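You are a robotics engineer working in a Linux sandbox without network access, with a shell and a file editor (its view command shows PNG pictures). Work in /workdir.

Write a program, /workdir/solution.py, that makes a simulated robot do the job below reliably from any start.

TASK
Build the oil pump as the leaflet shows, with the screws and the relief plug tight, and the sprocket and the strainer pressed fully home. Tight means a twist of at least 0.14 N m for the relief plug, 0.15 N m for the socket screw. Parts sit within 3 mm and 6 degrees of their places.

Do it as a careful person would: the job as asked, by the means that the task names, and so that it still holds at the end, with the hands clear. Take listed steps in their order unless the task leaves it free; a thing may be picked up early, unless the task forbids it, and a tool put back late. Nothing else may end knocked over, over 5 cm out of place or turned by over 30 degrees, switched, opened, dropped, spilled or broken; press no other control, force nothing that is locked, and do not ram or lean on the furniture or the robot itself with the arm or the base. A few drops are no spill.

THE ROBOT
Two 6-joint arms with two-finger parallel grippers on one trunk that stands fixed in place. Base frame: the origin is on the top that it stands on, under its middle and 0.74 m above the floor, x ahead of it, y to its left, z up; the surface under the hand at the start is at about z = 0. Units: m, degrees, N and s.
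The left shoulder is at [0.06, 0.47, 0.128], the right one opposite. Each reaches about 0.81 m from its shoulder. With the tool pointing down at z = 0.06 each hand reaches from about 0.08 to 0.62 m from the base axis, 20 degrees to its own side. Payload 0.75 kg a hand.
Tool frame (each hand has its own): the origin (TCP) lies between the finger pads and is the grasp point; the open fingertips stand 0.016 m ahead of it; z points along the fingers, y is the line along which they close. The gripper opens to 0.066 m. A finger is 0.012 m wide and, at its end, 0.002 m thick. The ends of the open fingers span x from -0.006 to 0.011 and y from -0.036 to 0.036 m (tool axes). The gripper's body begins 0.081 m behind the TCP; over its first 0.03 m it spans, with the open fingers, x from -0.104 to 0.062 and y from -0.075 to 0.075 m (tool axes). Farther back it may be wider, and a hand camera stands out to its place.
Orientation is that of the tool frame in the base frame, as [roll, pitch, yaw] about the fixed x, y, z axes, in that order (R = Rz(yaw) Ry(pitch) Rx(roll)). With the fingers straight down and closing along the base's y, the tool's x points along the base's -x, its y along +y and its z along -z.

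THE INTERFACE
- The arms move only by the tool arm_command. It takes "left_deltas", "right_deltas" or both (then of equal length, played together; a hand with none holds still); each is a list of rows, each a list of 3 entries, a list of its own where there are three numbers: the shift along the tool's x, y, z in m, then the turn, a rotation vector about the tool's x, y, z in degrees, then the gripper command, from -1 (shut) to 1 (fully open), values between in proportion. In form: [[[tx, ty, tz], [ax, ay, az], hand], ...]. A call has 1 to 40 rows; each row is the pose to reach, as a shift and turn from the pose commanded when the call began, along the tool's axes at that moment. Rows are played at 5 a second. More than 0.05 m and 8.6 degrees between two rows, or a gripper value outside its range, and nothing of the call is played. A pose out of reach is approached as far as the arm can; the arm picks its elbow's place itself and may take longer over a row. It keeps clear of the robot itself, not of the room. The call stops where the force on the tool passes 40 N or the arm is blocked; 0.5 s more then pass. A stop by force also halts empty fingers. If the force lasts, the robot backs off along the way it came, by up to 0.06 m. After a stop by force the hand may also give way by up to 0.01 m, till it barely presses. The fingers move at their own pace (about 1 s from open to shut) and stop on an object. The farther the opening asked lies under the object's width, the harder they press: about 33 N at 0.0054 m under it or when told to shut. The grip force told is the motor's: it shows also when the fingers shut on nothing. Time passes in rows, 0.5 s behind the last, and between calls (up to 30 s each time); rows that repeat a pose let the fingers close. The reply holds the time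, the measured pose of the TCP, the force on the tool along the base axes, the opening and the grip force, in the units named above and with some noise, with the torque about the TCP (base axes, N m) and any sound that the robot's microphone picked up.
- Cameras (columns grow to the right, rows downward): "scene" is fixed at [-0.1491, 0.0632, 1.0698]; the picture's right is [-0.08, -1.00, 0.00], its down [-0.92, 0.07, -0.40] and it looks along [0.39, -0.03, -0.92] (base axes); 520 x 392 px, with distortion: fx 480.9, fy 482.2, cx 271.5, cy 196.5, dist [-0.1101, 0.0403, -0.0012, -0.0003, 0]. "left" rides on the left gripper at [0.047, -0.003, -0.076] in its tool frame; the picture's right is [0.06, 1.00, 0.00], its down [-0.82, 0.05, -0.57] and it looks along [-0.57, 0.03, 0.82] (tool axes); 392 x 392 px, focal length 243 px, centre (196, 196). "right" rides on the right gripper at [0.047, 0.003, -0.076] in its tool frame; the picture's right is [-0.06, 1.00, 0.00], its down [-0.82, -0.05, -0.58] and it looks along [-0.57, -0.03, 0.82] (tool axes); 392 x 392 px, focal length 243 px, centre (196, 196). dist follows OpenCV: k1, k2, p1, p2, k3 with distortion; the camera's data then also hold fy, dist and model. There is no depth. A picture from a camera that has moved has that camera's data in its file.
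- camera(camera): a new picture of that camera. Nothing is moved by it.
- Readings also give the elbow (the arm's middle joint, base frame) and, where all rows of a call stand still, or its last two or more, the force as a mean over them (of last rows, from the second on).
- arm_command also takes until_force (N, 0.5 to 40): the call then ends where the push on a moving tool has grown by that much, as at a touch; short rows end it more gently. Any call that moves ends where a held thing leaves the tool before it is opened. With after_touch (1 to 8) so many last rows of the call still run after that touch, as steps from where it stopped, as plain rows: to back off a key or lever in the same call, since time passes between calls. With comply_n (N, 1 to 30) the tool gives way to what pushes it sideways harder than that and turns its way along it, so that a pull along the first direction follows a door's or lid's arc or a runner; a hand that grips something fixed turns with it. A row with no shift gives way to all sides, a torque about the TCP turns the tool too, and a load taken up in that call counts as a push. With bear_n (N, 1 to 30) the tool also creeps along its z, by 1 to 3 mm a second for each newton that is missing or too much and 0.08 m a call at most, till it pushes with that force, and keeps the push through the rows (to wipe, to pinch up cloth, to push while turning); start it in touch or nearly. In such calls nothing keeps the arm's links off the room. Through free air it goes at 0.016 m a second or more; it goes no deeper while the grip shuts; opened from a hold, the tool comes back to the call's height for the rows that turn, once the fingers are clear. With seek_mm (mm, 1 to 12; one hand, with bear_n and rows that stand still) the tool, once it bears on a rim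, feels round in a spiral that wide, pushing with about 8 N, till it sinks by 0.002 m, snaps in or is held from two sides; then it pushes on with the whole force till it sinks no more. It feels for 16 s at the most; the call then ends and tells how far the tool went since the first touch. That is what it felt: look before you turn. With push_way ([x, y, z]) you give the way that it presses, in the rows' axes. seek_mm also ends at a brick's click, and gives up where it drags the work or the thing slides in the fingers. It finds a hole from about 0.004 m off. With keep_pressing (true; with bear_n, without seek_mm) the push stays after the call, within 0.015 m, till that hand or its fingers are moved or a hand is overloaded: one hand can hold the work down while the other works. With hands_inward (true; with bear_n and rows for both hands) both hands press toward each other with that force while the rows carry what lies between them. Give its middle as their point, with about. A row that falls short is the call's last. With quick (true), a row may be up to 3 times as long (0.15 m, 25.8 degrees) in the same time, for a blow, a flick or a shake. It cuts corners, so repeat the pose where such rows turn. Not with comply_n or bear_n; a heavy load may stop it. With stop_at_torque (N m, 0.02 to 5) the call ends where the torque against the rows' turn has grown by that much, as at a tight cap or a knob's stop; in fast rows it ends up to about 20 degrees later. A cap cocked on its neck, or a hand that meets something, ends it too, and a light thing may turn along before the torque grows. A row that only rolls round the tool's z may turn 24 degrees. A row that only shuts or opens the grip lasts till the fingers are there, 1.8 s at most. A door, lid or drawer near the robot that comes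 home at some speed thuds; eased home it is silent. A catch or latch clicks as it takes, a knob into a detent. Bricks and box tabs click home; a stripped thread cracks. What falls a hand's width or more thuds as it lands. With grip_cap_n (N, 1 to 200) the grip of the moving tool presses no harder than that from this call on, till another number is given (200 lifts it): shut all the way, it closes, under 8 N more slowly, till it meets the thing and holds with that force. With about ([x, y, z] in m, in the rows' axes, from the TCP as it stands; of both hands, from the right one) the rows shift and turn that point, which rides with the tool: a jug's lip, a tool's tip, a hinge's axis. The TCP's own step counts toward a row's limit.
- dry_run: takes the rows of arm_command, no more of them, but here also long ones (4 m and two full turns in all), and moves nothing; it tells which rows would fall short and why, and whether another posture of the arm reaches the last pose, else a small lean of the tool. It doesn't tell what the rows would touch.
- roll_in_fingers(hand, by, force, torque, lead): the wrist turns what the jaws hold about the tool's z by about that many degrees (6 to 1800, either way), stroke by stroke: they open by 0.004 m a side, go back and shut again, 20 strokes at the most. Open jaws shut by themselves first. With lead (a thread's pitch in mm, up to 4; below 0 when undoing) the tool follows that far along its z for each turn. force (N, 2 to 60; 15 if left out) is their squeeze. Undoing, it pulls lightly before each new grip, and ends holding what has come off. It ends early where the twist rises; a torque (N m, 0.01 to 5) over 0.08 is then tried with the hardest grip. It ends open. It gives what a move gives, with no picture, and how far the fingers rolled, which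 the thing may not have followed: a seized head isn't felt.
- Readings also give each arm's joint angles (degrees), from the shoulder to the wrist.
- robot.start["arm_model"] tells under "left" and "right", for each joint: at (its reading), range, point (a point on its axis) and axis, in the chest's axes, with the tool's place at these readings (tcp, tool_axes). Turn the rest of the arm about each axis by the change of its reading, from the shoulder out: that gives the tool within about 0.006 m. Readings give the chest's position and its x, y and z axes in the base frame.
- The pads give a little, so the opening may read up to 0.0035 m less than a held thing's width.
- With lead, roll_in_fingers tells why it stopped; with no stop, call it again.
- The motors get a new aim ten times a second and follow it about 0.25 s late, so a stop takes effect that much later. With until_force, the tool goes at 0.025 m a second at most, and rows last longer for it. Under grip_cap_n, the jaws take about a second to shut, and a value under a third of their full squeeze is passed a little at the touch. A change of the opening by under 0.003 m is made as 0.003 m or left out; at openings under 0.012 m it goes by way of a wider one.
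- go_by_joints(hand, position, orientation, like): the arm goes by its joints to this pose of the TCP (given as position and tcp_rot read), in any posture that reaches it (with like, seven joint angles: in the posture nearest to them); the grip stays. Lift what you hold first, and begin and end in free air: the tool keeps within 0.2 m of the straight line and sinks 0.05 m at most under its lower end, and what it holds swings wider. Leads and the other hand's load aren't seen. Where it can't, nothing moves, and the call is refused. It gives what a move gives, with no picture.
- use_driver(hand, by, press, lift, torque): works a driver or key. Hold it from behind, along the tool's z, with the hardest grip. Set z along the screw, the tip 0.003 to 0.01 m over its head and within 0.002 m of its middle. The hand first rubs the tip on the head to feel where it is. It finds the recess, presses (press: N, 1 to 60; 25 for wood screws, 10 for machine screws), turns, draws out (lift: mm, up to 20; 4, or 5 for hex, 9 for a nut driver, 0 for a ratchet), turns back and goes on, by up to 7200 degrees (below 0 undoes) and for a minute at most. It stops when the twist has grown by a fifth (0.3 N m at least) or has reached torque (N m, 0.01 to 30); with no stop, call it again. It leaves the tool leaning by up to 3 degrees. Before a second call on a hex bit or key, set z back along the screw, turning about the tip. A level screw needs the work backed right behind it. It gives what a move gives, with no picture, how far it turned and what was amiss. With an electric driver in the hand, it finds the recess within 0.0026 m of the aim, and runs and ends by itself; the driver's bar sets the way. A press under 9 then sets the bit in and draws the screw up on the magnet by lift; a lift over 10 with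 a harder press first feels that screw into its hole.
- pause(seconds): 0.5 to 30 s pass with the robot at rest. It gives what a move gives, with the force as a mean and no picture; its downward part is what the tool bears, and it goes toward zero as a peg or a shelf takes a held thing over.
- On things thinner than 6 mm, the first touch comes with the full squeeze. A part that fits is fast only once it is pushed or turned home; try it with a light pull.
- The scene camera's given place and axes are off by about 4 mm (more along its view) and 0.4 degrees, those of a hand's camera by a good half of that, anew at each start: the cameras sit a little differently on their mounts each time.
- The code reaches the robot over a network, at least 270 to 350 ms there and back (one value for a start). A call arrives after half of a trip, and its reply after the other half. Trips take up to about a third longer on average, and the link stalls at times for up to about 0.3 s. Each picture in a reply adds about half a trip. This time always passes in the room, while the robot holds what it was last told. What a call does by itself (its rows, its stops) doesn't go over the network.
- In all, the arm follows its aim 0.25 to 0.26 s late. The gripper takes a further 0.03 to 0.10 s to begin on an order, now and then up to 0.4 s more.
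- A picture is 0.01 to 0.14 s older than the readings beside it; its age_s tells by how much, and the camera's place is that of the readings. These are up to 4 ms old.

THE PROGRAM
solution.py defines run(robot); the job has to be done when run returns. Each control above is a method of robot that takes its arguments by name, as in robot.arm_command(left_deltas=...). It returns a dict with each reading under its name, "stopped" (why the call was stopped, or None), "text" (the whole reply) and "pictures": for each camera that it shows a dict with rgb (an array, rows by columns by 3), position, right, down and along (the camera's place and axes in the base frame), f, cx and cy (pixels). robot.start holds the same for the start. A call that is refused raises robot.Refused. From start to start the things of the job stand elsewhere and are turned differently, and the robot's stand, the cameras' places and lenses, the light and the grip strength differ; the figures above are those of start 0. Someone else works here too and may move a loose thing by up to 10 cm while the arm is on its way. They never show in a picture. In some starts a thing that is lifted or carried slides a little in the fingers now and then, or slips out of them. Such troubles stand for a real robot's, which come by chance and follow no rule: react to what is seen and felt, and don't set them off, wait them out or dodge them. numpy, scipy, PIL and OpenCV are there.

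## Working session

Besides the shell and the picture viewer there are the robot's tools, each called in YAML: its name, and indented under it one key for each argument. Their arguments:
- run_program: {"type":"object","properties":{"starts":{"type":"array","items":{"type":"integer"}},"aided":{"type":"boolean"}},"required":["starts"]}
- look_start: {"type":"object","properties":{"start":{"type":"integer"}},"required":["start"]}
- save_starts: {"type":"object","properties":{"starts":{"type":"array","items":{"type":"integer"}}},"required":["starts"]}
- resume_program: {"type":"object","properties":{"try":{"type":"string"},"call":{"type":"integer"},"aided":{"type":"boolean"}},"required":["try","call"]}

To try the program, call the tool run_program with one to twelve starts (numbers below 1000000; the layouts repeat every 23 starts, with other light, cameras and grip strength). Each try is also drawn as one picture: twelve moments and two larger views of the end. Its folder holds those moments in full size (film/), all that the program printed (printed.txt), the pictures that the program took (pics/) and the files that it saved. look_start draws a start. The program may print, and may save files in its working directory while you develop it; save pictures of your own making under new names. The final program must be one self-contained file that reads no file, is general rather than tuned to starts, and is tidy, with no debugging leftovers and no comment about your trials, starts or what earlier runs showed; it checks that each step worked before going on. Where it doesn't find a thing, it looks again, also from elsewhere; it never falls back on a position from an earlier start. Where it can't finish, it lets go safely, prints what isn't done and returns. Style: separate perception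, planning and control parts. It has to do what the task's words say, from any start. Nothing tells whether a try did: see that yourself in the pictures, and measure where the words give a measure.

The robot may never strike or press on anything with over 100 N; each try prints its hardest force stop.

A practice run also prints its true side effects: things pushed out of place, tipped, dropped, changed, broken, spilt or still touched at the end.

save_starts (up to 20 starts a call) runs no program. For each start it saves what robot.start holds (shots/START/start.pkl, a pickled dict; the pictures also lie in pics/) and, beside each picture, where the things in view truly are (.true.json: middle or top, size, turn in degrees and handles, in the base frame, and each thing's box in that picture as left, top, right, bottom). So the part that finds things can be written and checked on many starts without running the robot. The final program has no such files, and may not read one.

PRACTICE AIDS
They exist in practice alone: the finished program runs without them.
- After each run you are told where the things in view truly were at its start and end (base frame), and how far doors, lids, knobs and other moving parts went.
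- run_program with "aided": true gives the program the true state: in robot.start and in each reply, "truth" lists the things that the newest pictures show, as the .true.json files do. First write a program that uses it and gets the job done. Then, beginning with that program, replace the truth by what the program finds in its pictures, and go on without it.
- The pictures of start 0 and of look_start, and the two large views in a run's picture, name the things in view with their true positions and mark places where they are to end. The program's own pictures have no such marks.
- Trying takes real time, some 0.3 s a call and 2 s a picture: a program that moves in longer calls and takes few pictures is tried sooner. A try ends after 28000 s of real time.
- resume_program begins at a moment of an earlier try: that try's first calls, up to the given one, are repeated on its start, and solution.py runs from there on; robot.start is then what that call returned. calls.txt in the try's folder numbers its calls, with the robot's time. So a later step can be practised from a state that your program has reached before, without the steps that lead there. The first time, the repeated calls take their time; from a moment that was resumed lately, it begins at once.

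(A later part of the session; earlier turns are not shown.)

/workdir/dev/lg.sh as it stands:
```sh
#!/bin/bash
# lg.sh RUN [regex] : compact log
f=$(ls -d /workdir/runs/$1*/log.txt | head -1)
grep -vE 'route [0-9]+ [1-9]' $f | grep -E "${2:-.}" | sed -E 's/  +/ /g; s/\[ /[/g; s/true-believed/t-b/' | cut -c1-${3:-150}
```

run_program:
  starts: [2,3,4,6,9,13,14,15,17,18,19,11]
  aided: true

```text
start 2: the program ran to its end; ended at 2032 s after 996 calls; force stops 0; side effects: none; picture: runs/043_start2/film.png
truly, at the start (base frame, m): idler pin middle [0.3, 0.295, 0.023], turned -90.0 degrees; drive gear middle [0.3, 0.35, 0.05], turned -90.0 degrees; idler gear middle [0.097, 0.317, 0.012], turned -60.0 degrees; relief piston middle [0.275, -0.104, 0.015], turned -90.0 degrees; relief spring middle [0.275, -0.14, 0.015], turned -90.0 degrees; pump cover middle [0.366, 0.489, 0.014], turned -73.0 degrees; shaft seal middle [0.067, -0.157, 0.005], turned -54.0 degrees; relief plug middle [0.225, -0.178, 0.019], turned -90.0 degrees; chain sprocket middle [0.252, -0.278, 0.009], turned -72.0 degrees; oil strainer middle [0.21, 0.35, 0.044], turned -90.0 degrees; socket screw middle [0.207, -0.14, 0.018], turned -90.0 degrees; socket screw middle [0.207, -0.104, 0.018], turned -90.0 degrees; socket screw middle [0.241, -0.14, 0.018], turned -90.0 degrees; socket screw middle [0.241, -0.104, 0.018], turned -90.0 degrees; hex key middle [0.307, -0.178, 0.07], turned -90.0 degrees; leaflet middle [0.499, 0.108, 0.133], turned -83.0 degrees
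truly, at the end (base frame, m): drive gear middle [0.255, 0.11, 0.06], turned -119.0 degrees; pump cover middle [0.255, 0.095, 0.066], turned -90.0 degrees; relief plug middle [0.255, 0.017, 0.068], turned -164.0 degrees; chain sprocket middle [0.255, 0.111, 0.098], turned -95.0 degrees; oil strainer middle [0.255, 0.173, 0.078], turned -105.0 degrees; socket screw middle [0.226, 0.14, 0.056], turned -37.0 degrees; socket screw middle [0.284, 0.05, 0.056], turned -35.0 degrees; socket screw middle [0.226, 0.05, 0.056], turned 162.0 degrees; hex key middle [0.307, -0.178, 0.07], turned -90.0 degrees; leaflet middle [0.499, 0.108, 0.133], turned -83.0 degrees
The oil pump is built.

start 3: the program ran to its end; ended at 1956 s after 943 calls; force stops 0; side effects: none; picture: runs/043_start3/film.png
truly, at the start (base frame, m): drive gear middle [0.25, 0.349, 0.05], turned -90.0 degrees; relief piston middle [0.225, -0.104, 0.015], turned -90.0 degrees; relief spring middle [0.225, -0.14, 0.015], turned -90.0 degrees; pump cover middle [0.338, 0.475, 0.014], turned -105.0 degrees; shaft seal middle [0.082, -0.259, 0.005], turned -81.0 degrees; relief plug middle [0.175, -0.178, 0.019], turned -90.0 degrees; chain sprocket middle [0.243, -0.317, 0.009], turned -93.0 degrees; oil strainer middle [0.16, 0.35, 0.044], turned -90.0 degrees; socket screw middle [0.157, -0.14, 0.018], turned -90.0 degrees; socket screw middle [0.157, -0.104, 0.018], turned -90.0 degrees; socket screw middle [0.191, -0.14, 0.018], turned -90.0 degrees; socket screw middle [0.191, -0.104, 0.018], turned -90.0 degrees; leaflet middle [0.405, 0.022, 0.133], turned -88.0 degrees; hex key middle [0.257, -0.178, 0.07], turned -90.0 degrees
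truly, at the end (base frame, m): drive gear middle [0.205, 0.111, 0.06], turned -135.0 degrees; pump cover middle [0.205, 0.095, 0.066], turned -90.0 degrees; relief plug middle [0.205, 0.017, 0.068], turned -136.0 degrees; chain sprocket middle [0.205, 0.111, 0.098], turned -145.0 degrees; oil strainer middle [0.205, 0.173, 0.078], turned -60.0 degrees; socket screw middle [0.176, 0.14, 0.056], turned 36.0 degrees; socket screw middle [0.234, 0.14, 0.056], turned 48.0 degrees; socket screw middle [0.234, 0.05, 0.056], turned -69.0 degrees; socket screw middle [0.176, 0.05, 0.056], turned 174.0 degrees; hex key middle [0.257, -0.178, 0.07], turned -90.0 degrees; leaflet middle [0.405, 0.022, 0.133], turned -88.0 degrees
The oil pump is built.

start 4: the program ran to its end; ended at 1807 s after 873 calls; force stops 0; side effects: none; picture: runs/043_start4/film.png
truly, at the start (base frame, m): idler pin middle [0.3, 0.295, 0.023], turned -90.0 degrees; drive gear middle [0.3, 0.349, 0.05], turned -90.0 degrees; relief piston middle [0.275, -0.104, 0.015], turned -90.0 degrees; relief spring middle [0.275, -0.14, 0.015], turned -90.0 degrees; pump cover middle [0.418, 0.444, 0.014], turned -73.0 degrees; shaft seal middle [0.094, -0.134, 0.005], turned -90.0 degrees; dowel middle [0.247, 0.29, 0.016], turned -90.0 degrees; relief plug middle [0.225, -0.178, 0.019], turned -90.0 degrees; chain sprocket middle [0.296, -0.305, 0.009], turned -80.0 degrees; oil strainer middle [0.21, 0.35, 0.044], turned -90.0 degrees; socket screw middle [0.207, -0.14, 0.018], turned -90.0 degrees; socket screw middle [0.207, -0.104, 0.018], turned -90.0 degrees; socket screw middle [0.241, -0.14, 0.018], turned -90.0 degrees; socket screw middle [0.241, -0.104, 0.018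], turned -90.0 degrees; hex key middle [0.307, -0.178, 0.07], turned -90.0 degrees; leaflet middle [0.472, 0.058, 0.133], turned -80.0 degrees
truly, at the end (base frame, m): drive gear middle [0.255, 0.11, 0.06], turned -119.0 degrees; pump cover middle [0.255, 0.095, 0.066], turned -90.0 degrees; relief plug middle [0.255, 0.017, 0.068], turned 89.0 degrees; chain sprocket middle [0.255, 0.111, 0.098], turned -142.0 degrees; oil strainer middle [0.255, 0.173, 0.078], turned -120.0 degrees; socket screw middle [0.226, 0.14, 0.056], turned -66.0 degrees; socket screw middle [0.284, 0.14, 0.056], turned 69.0 degrees; socket screw middle [0.284, 0.05, 0.056], turned -95.0 degrees; socket screw middle [0.226, 0.05, 0.056], turned 175.0 degrees; hex key middle [0.307, -0.178, 0.07], turned -90.0 degrees; leaflet middle [0.472, 0.058, 0.133], turned -80.0 degrees
The oil pump is built.

start 6: the program ran to its end; ended at 1919 s after 946 calls; force stops 0; side effects: none; picture: runs/043_start6/film.png
truly, at the start (base frame, m): idler pin middle [0.3, 0.295, 0.023], turned -90.0 degrees; drive gear middle [0.3, 0.349, 0.05], turned -90.0 degrees; idler gear middle [0.189, 0.471, 0.012], turned -116.0 degrees; relief piston middle [0.275, -0.104, 0.015], turned -90.0 degrees; relief spring middle [0.275, -0.14, 0.015], turned -90.0 degrees; pump cover middle [0.294, 0.493, 0.014], turned -105.0 degrees; shaft seal middle [0.076, -0.243, 0.005], turned -107.0 degrees; dowel middle [0.247, 0.29, 0.016], turned -90.0 degrees; relief plug middle [0.225, -0.178, 0.019], turned -90.0 degrees; chain sprocket middle [0.304, -0.313, 0.009], turned -113.0 degrees; oil strainer middle [0.21, 0.35, 0.044], turned -90.0 degrees; socket screw middle [0.207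, -0.14, 0.018], turned -90.0 degrees; socket screw middle [0.207, -0.104, 0.018], turned -90.0 degrees; socket screw middle [0.241, -0.14, 0.018], turned -90.0 degrees; socket screw middle [0.241, -0.104, 0.018], turned -90.0 degrees; hex key middle [0.307, -0.178, 0.07], turned -90.0 degrees
truly, at the end (base frame, m): drive gear middle [0.255, 0.11, 0.06], turned -119.0 degrees; pump cover middle [0.255, 0.095, 0.066], turned -90.0 degrees; relief plug middle [0.255, 0.017, 0.068], turned -116.0 degrees; chain sprocket middle [0.255, 0.111, 0.098], turned 105.0 degrees; oil strainer middle [0.255, 0.173, 0.078], turned -105.0 degrees; socket screw middle [0.226, 0.14, 0.056], turned 23.0 degrees; socket screw middle [0.284, 0.05, 0.056], turned -92.0 degrees; socket screw middle [0.226, 0.05, 0.056], turned -129.0 degrees; hex key middle [0.307, -0.178, 0.07], turned -90.0 degrees; leaflet middle [0.504, 0.2, 0.133], turned -78.0 degrees
The oil pump is built.

start 9: the program ran to its end; ended at 1857 s after 948 calls; force stops 0; side effects: none; picture: runs/043_start9/film.png
truly, at the start (base frame, m): idler pin middle [0.3, 0.295, 0.023], turned -90.0 degrees; drive gear middle [0.3, 0.349, 0.05], turned -90.0 degrees; idler gear middle [0.195, 0.49, 0.012], turned -65.0 degrees; relief piston middle [0.275, -0.104, 0.015], turned -90.0 degrees; relief spring middle [0.275, -0.14, 0.015], turned -90.0 degrees; pump cover middle [0.373, 0.47, 0.014], turned -86.0 degrees; shaft seal middle [0.229, -0.233, 0.005], turned -94.0 degrees; relief plug middle [0.225, -0.178, 0.019], turned -90.0 degrees; chain sprocket middle [0.292, -0.307, 0.009], turned -117.0 degrees; oil strainer middle [0.21, 0.35, 0.044], turned -90.0 degrees; socket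 screw middle [0.207, -0.14, 0.018], turned -90.0 degrees; socket screw middle [0.207, -0.104, 0.018], turned -90.0 degrees; socket screw middle [0.241, -0.14, 0.018], turned -90.0 degrees; socket screw middle [0.241, -0.104, 0.018], turned -90.0 degrees; hex key middle [0.307, -0.178, 0.07], turned -90.0 degrees; leaflet middle [0.469, 0.099, 0.133], turned -83.0 degrees
truly, at the end (base frame, m): drive gear middle [0.255, 0.11, 0.06], turned -119.0 degrees; pump cover middle [0.255, 0.095, 0.066], turned -90.0 degrees; shaft seal middle [0.229, -0.233, 0.005], turned -94.0 degrees; dowel middle [0.286, 0.079, 0.053], turned -113.0 degrees; relief plug middle [0.255, 0.017, 0.068], turned 108.0 degrees; chain sprocket middle [0.292, -0.307, 0.009], turned -117.0 degrees; oil strainer middle [0.21, 0.35, 0.044], turned -90.0 degrees; socket screw middle [0.226, 0.14, 0.056], turned -66.0 degrees; socket screw middle [0.284, 0.14, 0.056], turned 36.0 degrees; socket screw middle [0.286, 0.051, 0.064], turned 0.0 degrees; socket screw middle [0.226, 0.05, 0.056], turned 171.0 degrees; hex key middle [0.307, -0.178, 0.07], turned -90.0 degrees; leaflet middle [0.469, 0.099, 0.133], turned -83.0 degrees
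Not done: tighten the screw 4; fit the shaft seal; fit the sprocket; fit the strainer

start 13: the program ran to its end; ended at 1843 s after 885 calls; force stops 0; side effects: none; picture: runs/043_start13/film.png
truly, at the start (base frame, m): idler gear middle [0.062, 0.328, 0.012], turned -116.0 degrees; relief piston middle [0.275, -0.104, 0.015], turned -90.0 degrees; relief spring middle [0.275, -0.14, 0.015], turned -90.0 degrees; pump cover middle [0.274, 0.481, 0.014], turned -95.0 degrees; shaft seal middle [0.117, -0.217, 0.005], turned -101.0 degrees; relief plug middle [0.225, -0.178, 0.019], turned -90.0 degrees; chain sprocket middle [0.372, -0.307, 0.009], turned -85.0 degrees; oil strainer middle [0.21, 0.35, 0.044], turned -90.0 degrees; socket screw middle [0.207, -0.14, 0.018], turned -90.0 degrees; socket screw middle [0.207, -0.104, 0.018], turned -90.0 degrees; socket screw middle [0.241, -0.14, 0.018], turned -90.0 degrees; socket screw middle [0.241, -0.104, 0.018], turned -90.0 degrees; hex key middle [0.307, -0.178, 0.07], turned -90.0 degrees; leaflet middle [0.534, 0.052, 0.133], turned -81.0 degrees
truly, at the end (base frame, m): drive gear middle [0.255, 0.11, 0.06], turned -119.0 degrees; pump cover middle [0.255, 0.094, 0.066], turned -90.0 degrees; relief plug middle [0.255, 0.017, 0.068], turned 63.0 degrees; chain sprocket middle [0.255, 0.111, 0.098], turned 175.0 degrees; oil strainer middle [0.255, 0.173, 0.078], turned -105.0 degrees; socket screw middle [0.226, 0.14, 0.056], turned -8.0 degrees; socket screw middle [0.284, 0.05, 0.056], turned -52.0 degrees; socket screw middle [0.226, 0.05, 0.056], turned -142.0 degrees; hex key middle [0.307, -0.178, 0.07], turned -90.0 degrees
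The oil pump is built.

start 14: the program ran to its end; ended at 1934 s after 940 calls; force stops 0; side effects: none; picture: runs/043_start14/film.png
truly, at the start (base frame, m): idler pin middle [0.3, 0.295, 0.023], turned -90.0 degrees; drive gear middle [0.3, 0.349, 0.05], turned -90.0 degrees; idler gear middle [0.204, 0.437, 0.012], turned -129.0 degrees; relief piston middle [0.275, -0.104, 0.015], turned -90.0 degrees; relief spring middle [0.275, -0.14, 0.015], turned -90.0 degrees; pump cover middle [0.335, 0.472, 0.014], turned -87.0 degrees; shaft seal middle [0.224, -0.269, 0.005], turned -125.0 degrees; relief plug middle [0.225, -0.178, 0.019], turned -90.0 degrees; chain sprocket middle [0.32, -0.284, 0.009], turned -73.0 degrees; oil strainer middle [0.21, 0.35, 0.044], turned -90.0 degrees; socket screw middle [0.207, -0.14, 0.018], turned -90.0 degrees; socket screw middle [0.207, -0.104, 0.018], turned -90.0 degrees; socket screw middle [0.241, -0.14, 0.018], turned -90.0 degrees; socket screw middle [0.241, -0.104, 0.018], turned -90.0 degrees; hex key middle [0.307, -0.178, 0.07], turned -90.0 degrees; leaflet middle [0.522, 0.026, 0.133], turned -86.0 degrees
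truly, at the end (base frame, m): drive gear middle [0.255, 0.111, 0.06], turned -120.0 degrees; pump cover middle [0.255, 0.095, 0.066], turned -90.0 degrees; relief plug middle [0.255, 0.017, 0.068], turned -105.0 degrees; chain sprocket middle [0.255, 0.111, 0.098], turned -170.0 degrees; oil strainer middle [0.255, 0.173, 0.078], turned -120.0 degrees; socket screw middle [0.226, 0.14, 0.056], turned -55.0 degrees; socket screw middle [0.284, 0.14, 0.056], turned 50.0 degrees; socket screw middle [0.284, 0.05, 0.056], turned -60.0 degrees; socket screw middle [0.226, 0.05, 0.056], turned 144.0 degrees; hex key middle [0.307, -0.178, 0.07], turned -90.0 degrees
The oil pump is built.

start 15: the program ran to its end; ended at 1955 s after 958 calls; force stops 1, the hardest at 40 N; side effects: none; picture: runs/043_start15/film.png
truly, at the start (base frame, m): idler pin middle [0.25, 0.245, 0.023], turned -90.0 degrees; drive gear middle [0.25, 0.299, 0.05], turned -90.0 degrees; idler gear middle [0.051, 0.302, 0.012], turned -69.0 degrees; relief piston middle [0.225, -0.154, 0.015], turned -90.0 degrees; relief spring middle [0.225, -0.19, 0.015], turned -90.0 degrees; pump cover middle [0.283, 0.41, 0.014], turned -88.0 degrees; shaft seal middle [0.106, -0.321, 0.005], turned -76.0 degrees; relief plug middle [0.175, -0.228, 0.019], turned -90.0 degrees; chain sprocket middle [0.21, -0.361, 0.009], turned -95.0 degrees; oil strainer middle [0.16, 0.3, 0.044], turned -90.0 degrees; socket screw middle [0.157, -0.19, 0.018], turned -90.0 degrees; socket screw middle [0.157, -0.154, 0.018], turned -90.0 degrees; socket screw middle [0.191, -0.19, 0.018], turned -90.0 degrees; socket screw middle [0.191, -0.154, 0.018], turned -90.0 degrees; hex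 key middle [0.257, -0.228, 0.07], turned -90.0 degrees
truly, at the end (base frame, m): drive gear middle [0.205, 0.061, 0.06], turned -121.0 degrees; pump cover middle [0.205, 0.045, 0.066], turned -90.0 degrees; relief plug middle [0.205, -0.033, 0.068], turned 136.0 degrees; chain sprocket middle [0.205, 0.061, 0.098], turned -175.0 degrees; oil strainer middle [0.205, 0.123, 0.078], turned -90.0 degrees; socket screw middle [0.176, 0.09, 0.056], turned 111.0 degrees; socket screw middle [0.234, 0.0, 0.056], turned -37.0 degrees; hex key middle [0.257, -0.228, 0.07], turned -90.0 degrees; leaflet middle [0.405, 0.043, 0.133], turned -92.0 degrees
The oil pump is built.

start 17: the program ran to its end; ended at 1856 s after 909 calls; force stops 0; side effects: none; picture: runs/043_start17/film.png
truly, at the start (base frame, m): idler pin middle [0.3, 0.295, 0.023], turned -90.0 degrees; drive gear middle [0.3, 0.349, 0.05], turned -90.0 degrees; idler gear middle [0.067, 0.317, 0.012], turned -70.0 degrees; relief piston middle [0.275, -0.104, 0.015], turned -90.0 degrees; relief spring middle [0.275, -0.14, 0.015], turned -90.0 degrees; pump cover middle [0.283, 0.504, 0.014], turned -89.0 degrees; shaft seal middle [0.1, -0.186, 0.005], turned -114.0 degrees; relief plug middle [0.225, -0.178, 0.019], turned -90.0 degrees; chain sprocket middle [0.377, -0.267, 0.009], turned -97.0 degrees; oil strainer middle [0.21, 0.35, 0.044], turned -90.0 degrees; socket screw middle [0.207, -0.14, 0.018], turned -90.0 degrees; socket screw middle [0.207, -0.104, 0.018], turned -90.0 degrees; socket screw middle [0.241, -0.14, 0.018], turned -90.0 degrees; socket screw middle [0.241, -0.104, 0.018], turned -90.0 degrees; hex key middle [0.307, -0.178, 0.07],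 turned -90.0 degrees; leaflet middle [0.503, 0.145, 0.133], turned -73.0 degrees
truly, at the end (base frame, m): drive gear middle [0.255, 0.11, 0.06], turned -120.0 degrees; pump cover middle [0.255, 0.095, 0.066], turned -90.0 degrees; relief plug middle [0.255, 0.017, 0.068], turned 48.0 degrees; chain sprocket middle [0.255, 0.111, 0.098], turned 155.0 degrees; oil strainer middle [0.255, 0.173, 0.078], turned -105.0 degrees; socket screw middle [0.226, 0.14, 0.056], turned -2.0 degrees; socket screw middle [0.284, 0.05, 0.056], turned -42.0 degrees; hex key middle [0.307, -0.178, 0.07], turned -90.0 degrees; leaflet middle [0.503, 0.145, 0.133], turned -73.0 degrees
The oil pump is built.

start 18: the program ran to its end; ended at 2002 s after 984 calls; force stops 0; side effects: none; picture: runs/043_start18/film.png
truly, at the start (base frame, m): idler pin middle [0.3, 0.295, 0.023], turned -90.0 degrees; drive gear middle [0.3, 0.35, 0.05], turned -90.0 degrees; idler gear middle [0.224, 0.432, 0.012], turned -119.0 degrees; relief piston middle [0.275, -0.104, 0.015], turned -100.0 degrees; relief spring middle [0.275, -0.14, 0.015], turned -90.0 degrees; pump cover middle [0.39, 0.479, 0.014], turned -120.0 degrees; shaft seal middle [0.083, -0.229, 0.005], turned -69.0 degrees; dowel middle [0.247, 0.29, 0.016], turned -90.0 degrees; relief plug middle [0.225, -0.178, 0.019], turned -90.0 degrees; chain sprocket middle [0.363, -0.302, 0.009], turned -70.0 degrees; oil strainer middle [0.21, 0.35, 0.044], turned -90.0 degrees; socket screw middle [0.207, -0.14, 0.018], turned -90.0 degrees; socket screw middle [0.207, -0.104, 0.018], turned -90.0 degrees; socket screw middle [0.241, -0.14, 0.018], turned -90.0 degrees; socket screw middle [0.241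, -0.104, 0.018], turned -90.0 degrees; hex key middle [0.307, -0.178, 0.07], turned -90.0 degrees
truly, at the end (base frame, m): drive gear middle [0.255, 0.111, 0.06], turned -121.0 degrees; pump cover middle [0.255, 0.095, 0.066], turned -90.0 degrees; relief plug middle [0.255, 0.017, 0.068], turned -90.0 degrees; chain sprocket middle [0.255, 0.111, 0.098], turned 180.0 degrees; oil strainer middle [0.255, 0.173, 0.078], turned -105.0 degrees; socket screw middle [0.226, 0.14, 0.056], turned -55.0 degrees; socket screw middle [0.284, 0.05, 0.056], turned 15.0 degrees; socket screw middle [0.226, 0.05, 0.056], turned -107.0 degrees; hex key middle [0.307, -0.178, 0.07], turned -90.0 degrees; leaflet middle [0.492, 0.127, 0.133], turned -104.0 degrees
The oil pump is built.

start 19: the program ran to its end; ended at 1967 s after 946 calls; force stops 0; side effects: none; picture: runs/043_start19/film.png
truly, at the start (base frame, m): idler pin middle [0.3, 0.295, 0.023], turned -90.0 degrees; drive gear middle [0.3, 0.35, 0.05], turned -90.0 degrees; idler gear middle [0.212, 0.431, 0.012], turned -76.0 degrees; relief piston middle [0.275, -0.104, 0.015], turned -90.0 degrees; relief spring middle [0.275, -0.14, 0.015], turned -90.0 degrees; pump cover middle [0.318, 0.508, 0.014], turned -69.0 degrees; shaft seal middle [0.112, -0.218, 0.005], turned -99.0 degrees; relief plug middle [0.225, -0.178, 0.019], turned -90.0 degrees; chain sprocket middle [0.303, -0.288, 0.009], turned -94.0 degrees; oil strainer middle [0.21, 0.35, 0.044], turned -90.0 degrees; socket screw middle [0.207, -0.14, 0.018], turned -90.0 degrees; socket screw middle [0.207, -0.104, 0.018], turned -90.0 degrees; socket screw middle [0.241, -0.14, 0.018], turned -90.0 degrees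; socket screw middle [0.241, -0.104, 0.018], turned -90.0 degrees; hex key middle [0.307, -0.178, 0.07], turned -90.0 degrees; leaflet middle [0.512, 0.116, 0.133], turned -97.0 degrees
truly, at the end (base frame, m): pump cover middle [0.255, 0.095, 0.066], turned -90.0 degrees; dowel middle [0.224, 0.111, 0.053], turned -8.0 degrees; relief plug middle [0.255, 0.017, 0.068], turned -119.0 degrees; chain sprocket middle [0.255, 0.111, 0.098], turned 140.0 degrees; oil strainer middle [0.255, 0.173, 0.078], turned -105.0 degrees; socket screw middle [0.226, 0.14, 0.056], turned -11.0 degrees; socket screw middle [0.284, 0.05, 0.056], turned -96.0 degrees; socket screw middle [0.226, 0.05, 0.056], turned 142.0 degrees; hex key middle [0.307, -0.178, 0.07], turned -90.0 degrees; leaflet middle [0.512, 0.116, 0.133], turned -97.0 degrees
The oil pump is built.

start 11: the program ran to its end; ended at 269 s after 121 calls; force stops 0; side effects: none; picture: runs/043_start11/film.png
truly, at the start (base frame, m): idler pin middle [0.25, 0.245, 0.023], turned -90.0 degrees; drive gear middle [0.25, 0.299, 0.05], turned -90.0 degrees; idler gear middle [0.081, 0.341, 0.012], turned -53.0 degrees; relief piston middle [0.225, -0.154, 0.015], turned -90.0 degrees; relief spring middle [0.225, -0.19, 0.015], turned -90.0 degrees; pump cover middle [0.367, 0.373, 0.014], turned -126.0 degrees; shaft seal middle [0.103, -0.206, 0.005], turned -120.0 degrees; relief plug middle [0.175, -0.228, 0.019], turned -90.0 degrees; chain sprocket middle [0.245, -0.343, 0.009], turned -104.0 degrees; oil strainer middle [0.16, 0.3, 0.044], turned -90.0 degrees; socket screw middle [0.157, -0.19, 0.018], turned -90.0 degrees; socket screw middle [0.157, -0.154, 0.018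], turned -90.0 degrees; socket screw middle [0.191, -0.19, 0.018], turned -90.0 degrees; socket screw middle [0.191, -0.154, 0.018], turned -90.0 degrees; hex key middle [0.257, -0.228, 0.07], turned -90.0 degrees
truly, at the end (base frame, m): idler pin middle [0.205, 0.029, 0.033], turned -105.0 degrees; drive gear middle [0.205, 0.061, 0.06], turned -117.0 degrees; idler gear middle [0.081, 0.341, 0.012], turned -53.0 degrees; relief piston middle [0.225, -0.154, 0.015], turned -90.0 degrees; relief spring middle [0.225, -0.19, 0.015], turned -90.0 degrees; pump cover middle [0.367, 0.373, 0.014], turned -126.0 degrees; shaft seal middle [0.103, -0.206, 0.005], turned -120.0 degrees; relief plug middle [0.175, -0.228, 0.019], turned -90.0 degrees; chain sprocket middle [0.245, -0.343, 0.009], turned -104.0 degrees; oil strainer middle [0.16, 0.3, 0.044], turned -90.0 degrees; socket screw middle [0.157, -0.19, 0.018], turned -90.0 degrees; socket screw middle [0.157, -0.154, 0.018], turned -90.0 degrees; socket screw middle [0.191, -0.19, 0.018], turned -90.0 degrees; socket screw middle [0.191, -0.154, 0.018], turned -90.0 degrees; hex key middle [0.257, -0.228, 0.07], turned -90.0 degrees; leaflet middle [0.46, 0.018, 0.133], turned -106.0 degrees
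Not done: fit the idler gear; fit the dowel 1; fit the dowel 2; fit the relief piston; fit the relief spring; fit the relief plug; tighten the relief plug; fit the cover; fit the screw 1; fit the screw 2; fit the screw 3; fit the screw 4; tighten the screw 1; tighten the screw 2; tighten the screw 3; tighten the screw 4; fit the shaft seal; fit the sprocket; fit the strainer
```

```bash
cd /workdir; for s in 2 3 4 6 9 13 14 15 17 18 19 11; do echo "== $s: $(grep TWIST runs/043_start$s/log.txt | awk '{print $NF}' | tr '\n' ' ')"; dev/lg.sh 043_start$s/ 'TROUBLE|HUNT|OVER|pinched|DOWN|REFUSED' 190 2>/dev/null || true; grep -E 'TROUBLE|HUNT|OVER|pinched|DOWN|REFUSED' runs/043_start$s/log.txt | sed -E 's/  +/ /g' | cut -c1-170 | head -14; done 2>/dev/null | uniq
```

```text
== 2: 0.33 0.23 0.23 0.32 0.27 
 161 318 OVER dowel 1 -0.27
 205 401 OVER dowel 2 -0.06
 430 872 TROUBLE the fingers don't get round the screw 3 ['fit', 'fetch', 'pick']
 927 1893 OVER shaft seal -0.31
 966 1975 OVER sprocket -0.7
== 3: 0.28 0.25 0.25 0.26 0.25 
 155 306 OVER dowel 1 0.02
 199 389 OVER dowel 2 -0.26
 865 1799 OVER shaft seal 0.17
 906 1883 OVER sprocket -0.46
== 4: 0.42 0.26 0.28 0.31 0.27 
 159 322 OVER dowel 1 -0.34
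 205 422 OVER dowel 2 0.2
 795 1653 OVER shaft seal -0.07
 840 1746 OVER sprocket -0.28
== 6: 0.25 0.27 0.25 0.34 0.27 
 112 234 DOWN [ 0.33 -0.29 1.22 -0.27 0.23 0.35] F [-0.9 -0.2 2.8] open 37.0
 186 372 OVER dowel 1 0.1
 226 446 OVER dowel 2 0.37
 866 1760 OVER shaft seal -0.08
 915 1861 OVER sprocket -0.6
== 9: 0.28 0.29 0.27 0.26 
 71 141 OVER idler pin 0.79
 177 352 OVER dowel 1 0.36
 217 427 OVER dowel 2 0.67
 500 1012 pinched 11.2 [ 0.77 -0.28 0.47 -0.15 -0.04 0.02]
 508 1028 pinched 11.4 [ 0.7 -0.11 0.39 -0.2 -0.09 -0.04]
 516 1044 pinched 10.8 [ 0.59 0.38 0.69 -0.09 -0.15 -0.06]
 780 1574 TROUBLE the fingers don't get hold of the screw 4 ['tighten', 'run', 'take_head']
 813 1629 TROUBLE the fingers don't get hold of the screw 4 ['tighten', 'run', 'take_head']
 846 1683 TROUBLE the fingers don't get hold of the screw 4 ['tighten', 'run', 'take_head']
 879 1738 TROUBLE the fingers don't get hold of the screw 4 ['tighten', 'run', 'take_head']
 912 1792 TROUBLE the fingers don't get hold of the screw 4 ['tighten', 'run', 'take_head']
 945 1846 TROUBLE the fingers don't get hold of the screw 4 ['tighten', 'run', 'take_head']
== 13: 0.4 0.27 0.25 0.26 0.25 
 103 202 OVER drive gear 0.39
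 109 217 TROUBLE the left arm was stopped: a pose is out of its reach ['fit', 'fetch', 'pick', 'move', 'follow', 'play']
 145 291 OVER idler gear 1.13
 188 379 OVER dowel 1 0.58
 233 463 OVER dowel 2 0.7
 276 551 OVER relief piston 0.87
 816 1708 OVER shaft seal 0.26
== 14: 0.39 0.27 0.26 0.26 0.28 
 162 314 OVER dowel 1 0.03
 208 409 OVER dowel 2 0.66
 251 496 OVER relief piston -0.2
 866 1783 OVER shaft seal 0.35
== 15: 0.39 0.24 0.25 0.23 0.26 
 169 338 OVER dowel 1 0.05
 211 431 OVER dowel 2 0.18
 245 504 OVER relief piston 0.42
 450 920 TROUBLE the right arm was stopped: stopped in row 4 (right hand): the force on the tool passed its limit at 40 N (the readings are from after the stop); the comm
 862 1757 OVER shaft seal -0.72
 928 1899 OVER sprocket -0.51
== 17: 0.44 0.26 0.26 0.27 0.27 
 152 304 OVER dowel 1 0.04
 191 378 OVER dowel 2 0.59
 229 456 OVER relief piston 0.62
 844 1729 OVER shaft seal 0.38
== 18: 0.45 0.26 0.32 0.28 0.31 
 89 175 OVER drive gear 1.1
 173 327 OVER dowel 1 -0.4
 220 422 OVER dowel 2 0.63
 270 523 OVER relief piston -0.02
 565 1120 pinched 10.9 [ 0.54 -1.05 0.4 -0.3 -0.26 0.11]
 573 1136 pinched 12.1 [ 1.09 0. 1.95 -0.19 -0.22 0.02]
 581 1153 pinched 10.8 [ 0.34 -0.26 1.31 -0.24 -0.31 0.11]
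 908 1849 OVER shaft seal 0.04
== 19: 0.29 0.25 0.3 0.26 0.28 
 150 312 OVER dowel 1 -0.09
 191 389 OVER dowel 2 -0.01
 232 475 OVER relief piston 0.91
 858 1789 OVER shaft seal -0.3
 898 1878 OVER sprocket -0.36
 943 1960 OVER strainer 0.65
== 11: 
 96 187 OVER drive gear 0.46
 98 195 TROUBLE the left arm was stopped: stopped in row 26 (left hand): the arm was blocked (arm near the robot's body); the commanded pose is now the measured one ['fit
 102 206 TROUBLE the left arm was stopped: a pose is out of its reach ['fit', 'fetch', 'pick', 'travel', 'follow', 'play']
 106 216 TROUBLE the left arm was stopped: a pose is out of its reach ['fit', 'fetch', 'pick', 'travel', 'follow', 'play']
 110 230 TROUBLE the left arm was stopped: a pose is out of its reach ['fit', 'fetch', 'pick', 'travel', 'follow', 'play']
 114 244 TROUBLE the left arm was stopped: a pose is out of its reach ['fit', 'fetch', 'pick', 'travel', 'follow', 'play']
 118 258 TROUBLE the left arm was stopped: a pose is out of its reach ['fit', 'fetch', 'pick', 'travel', 'follow', 'play']
```

```bash
cd /workdir && sed -n '/^  9[0-9] /,$p' runs/043_start11/log.txt | sed -E 's/  +/ /g' | cut -c1-420 | sed -n 6,26p; echo; sed -n '/^ 10[3-9] /p;/^ 11[0-9] /p' runs/043_start13/log.txt | sed -E 's/  +/ /g' | cut -c1-420 | head -20; cat src/60_chain.py
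```

```text
 96 187 route 13 1.35
 97 194 ! left {} stopped in row 26 (left hand): the arm was blocked (arm near the robot's body); the commanded pose is now the measured one 
 98 195 TROUBLE the left arm was stopped: stopped in row 26 (left hand): the arm was blocked (arm near the robot's body); the commanded pose is now the measured one ['fit', 'fetch', 'pick', 'travel', 'follow', 'play']
 100 199 idler gear left cost 15.49 tool [-180. -24. 55.85] turn 377.15 tilt 0.0
 100 199 route 13 1.35
 101 204 ! left {} a pose is out of its reach left hand out of reach, approached as far as the arm can: row 16 (row 16: the arm would meet the robot's body; short by 0.004 m and 0.0 degrees) stops so far: 1
 102 206 TROUBLE the left arm was stopped: a pose is out of its reach ['fit', 'fetch', 'pick', 'travel', 'follow', 'play']
 104 211 idler gear left cost 18.49 tool [-180. -24. 55.85] turn 377.15 tilt 0.0
 104 211 route 13 1.35
 105 215 ! left {} a pose is out of its reach left hand out of reach, approached as far as the arm can: row 16 (row 16: the arm would meet the robot's body; short by 0.004 m and 0.0 degrees) stops so far: 1
 106 216 TROUBLE the left arm was stopped: a pose is out of its reach ['fit', 'fetch', 'pick', 'travel', 'follow', 'play']
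 108 222 idler gear left cost 19.03 tool [180. -24. 135.85] turn 297.15 tilt 0.0
 108 222 route 13 1.29
 109 229 ! left {} a pose is out of its reach left hand out of reach, approached as far as the arm can: row 27 (row 27: the arm would meet the robot's body; short by 0.015 m and 0.0 degrees) stops so far: 1
 110 230 TROUBLE the left arm was stopped: a pose is out of its reach ['fit', 'fetch', 'pick', 'travel', 'follow', 'play']
 112 235 idler gear left cost 21.49 tool [-180. -24. 55.85] turn 377.15 tilt 0.0
 112 235 route 16 7.25
 113 243 ! left {} a pose is out of its reach left hand out of reach, approached as far as the arm can: row 30 (row 30: the arm would meet the robot's body; short by 0.004 m and 0.0 degrees) stops so far: 1
 114 244 TROUBLE the left arm was stopped: a pose is out of its reach ['fit', 'fetch', 'pick', 'travel', 'follow', 'play']
 116 249 idler gear left cost 22.03 tool [180. -24. 135.85] turn 297.15 tilt 0.0
 116 249 route 13 1.28

 103 202 OVER drive gear 0.39
 103 202 CHECKPOINT 5 fit the drive gear call 103
 103 202 idler gear left cost 5.6 tool [180. -14. 134.02] turn 339.34 tilt 0.0
 103 202 route 13 1.46
 105 210 look#24 (0.91, 190) [-1.29 1.8 0.11 0.1 -0.05 0.17] 
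 105 210 scan idler gear [0.99, 0.19, 0.16] [ 57.91 330.72] true-believed [ 1.75 -1.23 0.09] yaw -116.0 (4.0) tilt 0 z [0.0, 0.024]
 107 213 look#25 (0.92, 220) [-0.07 -0.01 -0.04 0.06 -0.03 0.02] 
 107 213 idler gear 0.97 151 [ 0.13 0.04 -0. 0. -0. -0.01] z -0.04 true-believed [ 1.62 -1.27 0.09] yaw -116.0 (4.0) tilt 0 z [0.0, 0.024]
 107 213 line_up 0 [ 0.42 -1.41 0. -0.07 -0.1 -0.12]
 108 216 ! left {} a pose is out of its reach left hand out of reach, approached as far as the arm can: row 3 (row 3: the arm would meet the robot's body; short by 0.006 m and 0.0 degrees)
 109 217 TROUBLE the left arm was stopped: a pose is out of its reach ['fit', 'fetch', 'pick', 'move', 'follow', 'play']
 111 222 idler gear left cost 7.02 tool [180. -24. 73.81] turn 379.34 tilt 0.0
 111 222 route 13 1.55
 113 230 look#26 (0.79, 45) [-0.3 -0.44 -0.19 -0.1 0.05 0.11] 
 113 230 scan idler gear [0.98, 0.17, 0.1] [ 57.58 330.54] true-believed [ 2.08 -1.04 0.08] yaw -116.0 (4.0) tilt 0 z [0.0, 0.024]
 115 234 look#27 (0.98, 170) [-0.42 -0.09 -0.19 -0.06 0.03 0.06] 
 115 234 idler gear 0.99 153 [-0.61 -0.22 -0.04 0. -0. 0.15] z -0.07 true-believed [ 2.68 -0.82 0.12] yaw -116.0 (4.1) tilt 0 z [0.0, 0.024]
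 115 234 line_up 0 [-0.11 -1.99 0. 0.19 -0.02 -0.17]
 117 238 line_up 1 [-0.06 0.67 0. 0.39 -0.08 -0.17]
 118 240 gripped idler gear 37.0 moved [ 0.02 0.14 0.01 -0.07 0. -0.11]
# ---------------------------------------------------------------------------------------------------------
# Control: the arm's kinematics, and what the cameras teach about its errors
# ---------------------------------------------------------------------------------------------------------

class Chain:
    """The six joints of one arm, from the model that the robot tells."""

    JOINTS = [0, 1, 3, 4, 5, 6]

    def __init__(self, model, chest):
        self.at = np.array(model["at"], float)[self.JOINTS]
        self.limits = np.array(model["range"], float)[self.JOINTS]
        self.points = apply(chest, np.array(model["point"])[self.JOINTS] * 1000)
        self.axes = unit(np.array(model["axis"], float)[self.JOINTS]) @ chest[:3, :3].T
        self.tool = chest @ pose(np.array(model["tcp"]) * 1000, nearest_rotation(np.array(model["tool_axes"]).T))
        self.clockwise = np.eye(6)[5] * np.sign(self.axes[5] @ self.tool[:3, 2])

    def place(self, joints):
        """The tool's pose, and a point and the axis of each joint."""
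        T, points, axes = np.eye(4), [], []
        for point, axis, turn in zip(self.points, self.axes, joints - self.at):
            points.append(apply(T, point))
            axes.append(T[:3, :3] @ axis)
            R = rotation(axis * turn)
            T = T @ pose(point - R @ point, R)
        return T @ self.tool, np.array(points), np.array(axes)

    def forearm(self, joints):
        pivots = self.place(joints)[1]
        return np.linspace(pivots[2], pivots[4], 5)

    def jacobian(self, joints):
        tool, points, axes = self.place(joints)
        return np.vstack([np.radians(np.cross(axes, tool[:3, 3] - points)).T, axes.T])

    def solve(self, target, joints):
        """Joint angles near the given ones for a tool pose, or None if it is out of reach."""
        for _ in range(40):
            miss = difference(target, self.place(joints)[0])
            if np.abs(miss).max() < 0.002:
                return joints
            J = self.jacobian(joints)
            step = np.linalg.solve(J.T @ J + 1e-4 * np.eye(6), J.T @ miss)
            joints = joints + step * min(1.0, 20 / np.abs(step).max())
        return None

    def reach(self, target, ease=1.0):
        """Joint angles with the elbow up for a tool pose, or None if it isn't reached with that much ease."""
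        wrist = apply(target @ inverse(self.tool), self.points[4]) - self.points[1]
        span = np.linalg.norm(self.points[2] - self.points[1]) + np.linalg.norm(self.points[4] - self.points[2])
        if np.linalg.norm(wrist) > (0.99 - 0.025 * ease) * span:
            return None
        bearing = np.degrees(np.arctan2(wrist[1], wrist[0]))
        joints = np.array([bearing * np.sign(self.axes[0, 2]), 0.0, 90.0, 0.0, 90.0, 0.0])
        seed = self.place(joints)[0]
        joints += self.clockwise * yaw_of(inverse(seed) @ target)
        joints = self.solve(target, joints)
        if joints is None:
            return None
        joints[5] = wrapped(joints[5])
        return joints if self.allows(joints, 1 + 6 * ease) and abs(joints[3]) < 95 - 10 * ease and joints[4] > 12 + 8 * ease else None

    def allows(self, joints, margin=3):
        return ((joints > self.limits[:, 0] + margin) & (joints < self.limits[:, 1] - margin)).all()

    def gravity_loads(self, joints):
        """The turning effect of the arm's own weight on each joint, in rough N m."""
        tool, points, axes = self.place(joints)
        masses = ((1, (points[1] + points[2]) / 2, 0.8), (2, points[3], 0.7), (4, apply(tool, (-10, 0, -105)), 0.7))
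        loads = np.zeros(6)
        for last, centre, mass in masses:
            loads[:last + 1] -= 0.0098 * mass * (np.cross(centre - points, UP) * axes).sum(1)[:last + 1]
        return loads
```

```bash
cd /workdir && cat src/55_bench.py; grep -n -A14 "def trunk_shape\|def gripper_points\|def gripper_shape" src/*.py | cut -d- -f3- | cut -c1-160; sed -n '/^class Room/,$p' src/20_shape.py; grep -n "dry_run" -l dev/*.py old/* 2>/dev/null
```

```text
class Bench:
    """What is believed about the things on the bench."""

    def __init__(self, trunk):
        self.body = Thing("body", body_shape())
        self.trays = {"left": Thing("left tray", tray_shape(55)), "right": Thing("right tray", tray_shape(56))}
        self.key, self.leaflet, self.trunk = Thing("hex key", key_shape()), Thing("leaflet", leaflet_shape()), trunk
        self.parts = list_parts()

    def part(self, name):
        return next(p for p in self.parts if p.name == name)

    def seat_parts(self):
        """Puts the parts that come in the trays into their seats."""
        self.key.pose = self.trays["right"].pose @ flat_pose(52, -38)
        for part in self.parts:
            if part.where == SEATED:
                part.pose = self.seat_of(part)

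    def seat_of(self, part):
        return self.trays[part.seat[0]].pose @ flat_pose(*part.seat[1:])

    def standing(self):
        return [p for p in self.parts if p.pose is not None and p.where != HELD]

    def landmarks(self):
        """The things whose places are known well."""
        sides = [side for side, tray in self.trays.items() if tray.information is None]
        parts = [p for p in self.parts if p.where == PLACED or (p.where == SEATED and p.seat[0] in sides)]
        return [self.body] + [self.trays[side] for side in sides] + parts

    def loose(self):
        return [p for p in self.parts if p.where == LOOSE]

    def fixtures(self):
        return [self.body, *self.trays.values(), self.key, self.leaflet, self.trunk]

    def obstacles(self):
        return self.fixtures() + self.standing()

    def place_of(self, part, height, turn=0.0):
        return self.body.pose @ flat_pose(*part.place, height, turn)

    def turn_of(self, T):
        return yaw_of(inverse(self.body.pose) @ T)

    def fitting_turn(self, part):
        """A turn against the body in which the part fits: the idler gear has to mesh with the drive gear."""
        if part.name == "idler gear":
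            return 20 - self.turn_of(self.part("drive gear").pose)
        return 0.0


src/30_things.py:130:def trunk_shape(shoulders):
    """The robot's mast and the feet of its arms, with the room that the robot keeps round them."""
    s = Shape().cylinder(0, 0, 55, 0, 80).cylinder(0, 0, 35, 0, 900)
    for x, y, _ in shoulders:
        s.cylinder(x, y, 100, 0, 12).cylinder(x, y, 97, 0, 195)
    return s


FINGER_SECTIONS = np.array([(16, 3.5, 0, 2.2), (14, 7.8, 0.2, 3.6), (-18, 15, 3.4, 17), (-46, 27, 6.5, 24),
                            (-56, 28, 7, 29), (-81, 24, 7, 29)])
FINGERTIP = np.array([0.0, 0.0, 16.0])
GRIPPER_BOXES = [((-22, -78, -115), (22, 78, -81)), ((-120, -22, -150), (-60, 22, -100)),
                 ((38, -14, -90), (62, 14, -70)), ((-35, -35, -230), (35, 35, -120))]


src/30_things.py:145:def gripper_points(opening):
    """Points all over the fingers and the gripper's body, in the tool's frame."""
    depths = np.r_[16, 14:-82:-6]
    half, inner, outer = (np.interp(-depths, -FINGER_SECTIONS[:, 0], FINGER_SECTIONS[:, k]) for k in (1, 2, 3))
    fingers = [np.c_[half * across, side * (opening / 2 + face), depths]
               for across in (-1, -0.5, 0, 0.5, 1) for face in (inner, outer) for side in (1, -1)]
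    return np.vstack(fingers + [box_surface(low, high, 14) for low, high in GRIPPER_BOXES])


def fingers_shape(opening):
    """The fingers in the tool's frame."""
    s = Shape()
    for side in (1, -1):
        for first, last in ((0, 2), (2, 3), (3, 5)):
            s.hull([(x, side * (opening / 2 + y), z) for z, half, inner, outer in FINGER_SECTIONS[first:last + 1]
class Room:
    """Things as convex solids in the base frame, filled in under what overhangs."""

    def __init__(self, things):
        self.planes, lows, highs = [], [], []
        for thing in things:
            for points, _ in thing.shape.solids:
                points = apply(thing.pose, points)
                points, planes = Shape().hull(np.vstack([points, points * (1, 1, 0) - UP])).solids[0]
                self.planes.append(planes[planes[:, 2] > -0.99])
                lows.append(points.min(0))
                highs.append(points.max(0))
        self.lows, self.highs = np.array(lows), np.array(highs)

    def onto_tops(self, places):
        """Points of the bench, raised onto what stands there."""
        places = places.copy()
        for planes in self.planes:
            tops = planes[planes[:, 2] > 0.1]
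            raised = np.c_[places[:, :2], (-(places[:, :2] @ tops[:, :2].T + tops[:, 3]) / tops[:, 2]).min(1)]
            over = ((raised @ planes[:, :3].T + planes[:, 3]).max(1) < 0.01) & (raised[:, 2] > places[:, 2])
            places[over] = raised[over]
        return places

    def gaps(self, points, margins, floor=0.0):
        """The gap to the bench and to each solid that is near, in multiples of the points' margins."""
        gaps, reach = [((points[:, 2] - floor) / margins).min()], 2 * margins[:, None]
        low, high = points - reach, points + reach
        for k in np.flatnonzero(((self.highs > low.min(0)) & (self.lows < high.max(0))).all(1)):
            near = ((self.highs[k] > low) & (self.lows[k] < high)).all(1)
            if near.any():
                planes = self.planes[k]
                gaps.append(((points[near] @ planes[:, :3].T + planes[:, 3]).max(1) / margins[near]).min())
        return np.array(gaps)
```

View /workdir/runs/043_start11/film.png

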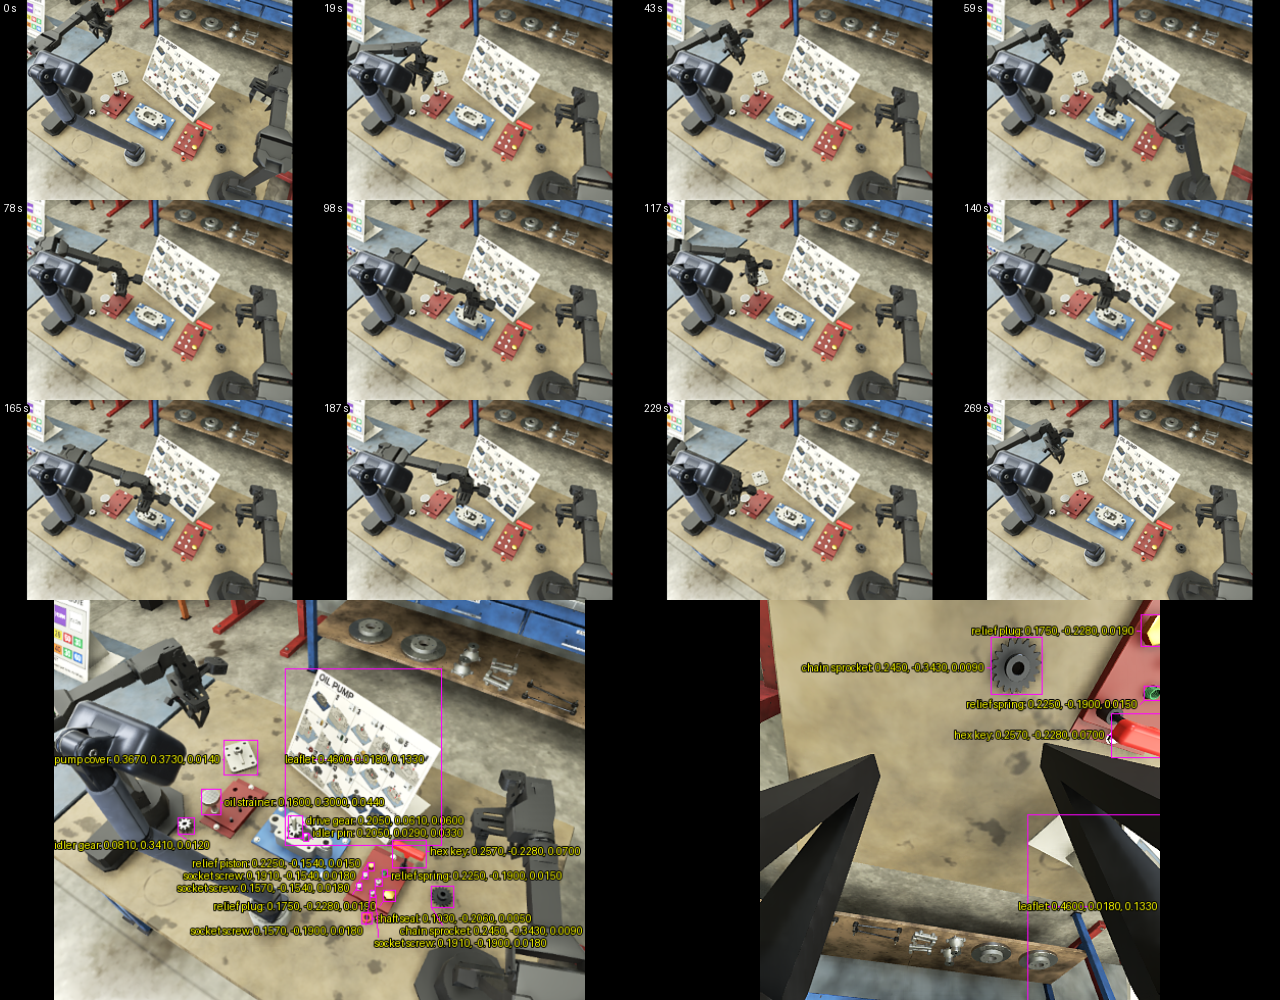

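```bash
cd /workdir && ls runs | sed 's/_start.*//' | uniq -c | tail -9 | tr '\n' ';'; ls dev; ls runs/038*/; grep -rn "dry_run" --include=*.py dev tmp old | cut -c1-200 | head; head -c 1500 runs/038*/log.txt
```

```text
      1 035;      1 036;      6 037;      1 038;      2 039;      2 040;     10 041;      8 042;     12 043;an1.py
an10.py
an2.py
an3.py
an4.py
an5.py
an6.py
an7.py
an8.py
an9.py
ba0.py
base0.py
build.sh
cal.py
cal1.py
cal2.py
cal3.py
e1.py
e2.py
e3.py
e4.py
ed.py
exp1.py
exp10.py
exp11.py
exp12.py
exp13.py
exp14.py
exp15.py
exp16.py
exp17.py
exp18.py
exp19.py
exp2.py
exp20.py
exp21.py
exp3.py
exp4.py
exp5.py
exp6.py
exp7.py
exp8.py
exp9.py
hunt.py
kin.py
leads.py
leads2.py
lg.sh
lib.py
mont.py
p.py
rec.py
scrap.py
see.py
sl.py
st.py
tr.py
calls.txt
dry.pkl
film
film.png
log.pkl
pics
printed.txt
rec.pkl
solution.pyhead: cannot open 'runs/038*/log.txt' for reading: No such file or directory
```

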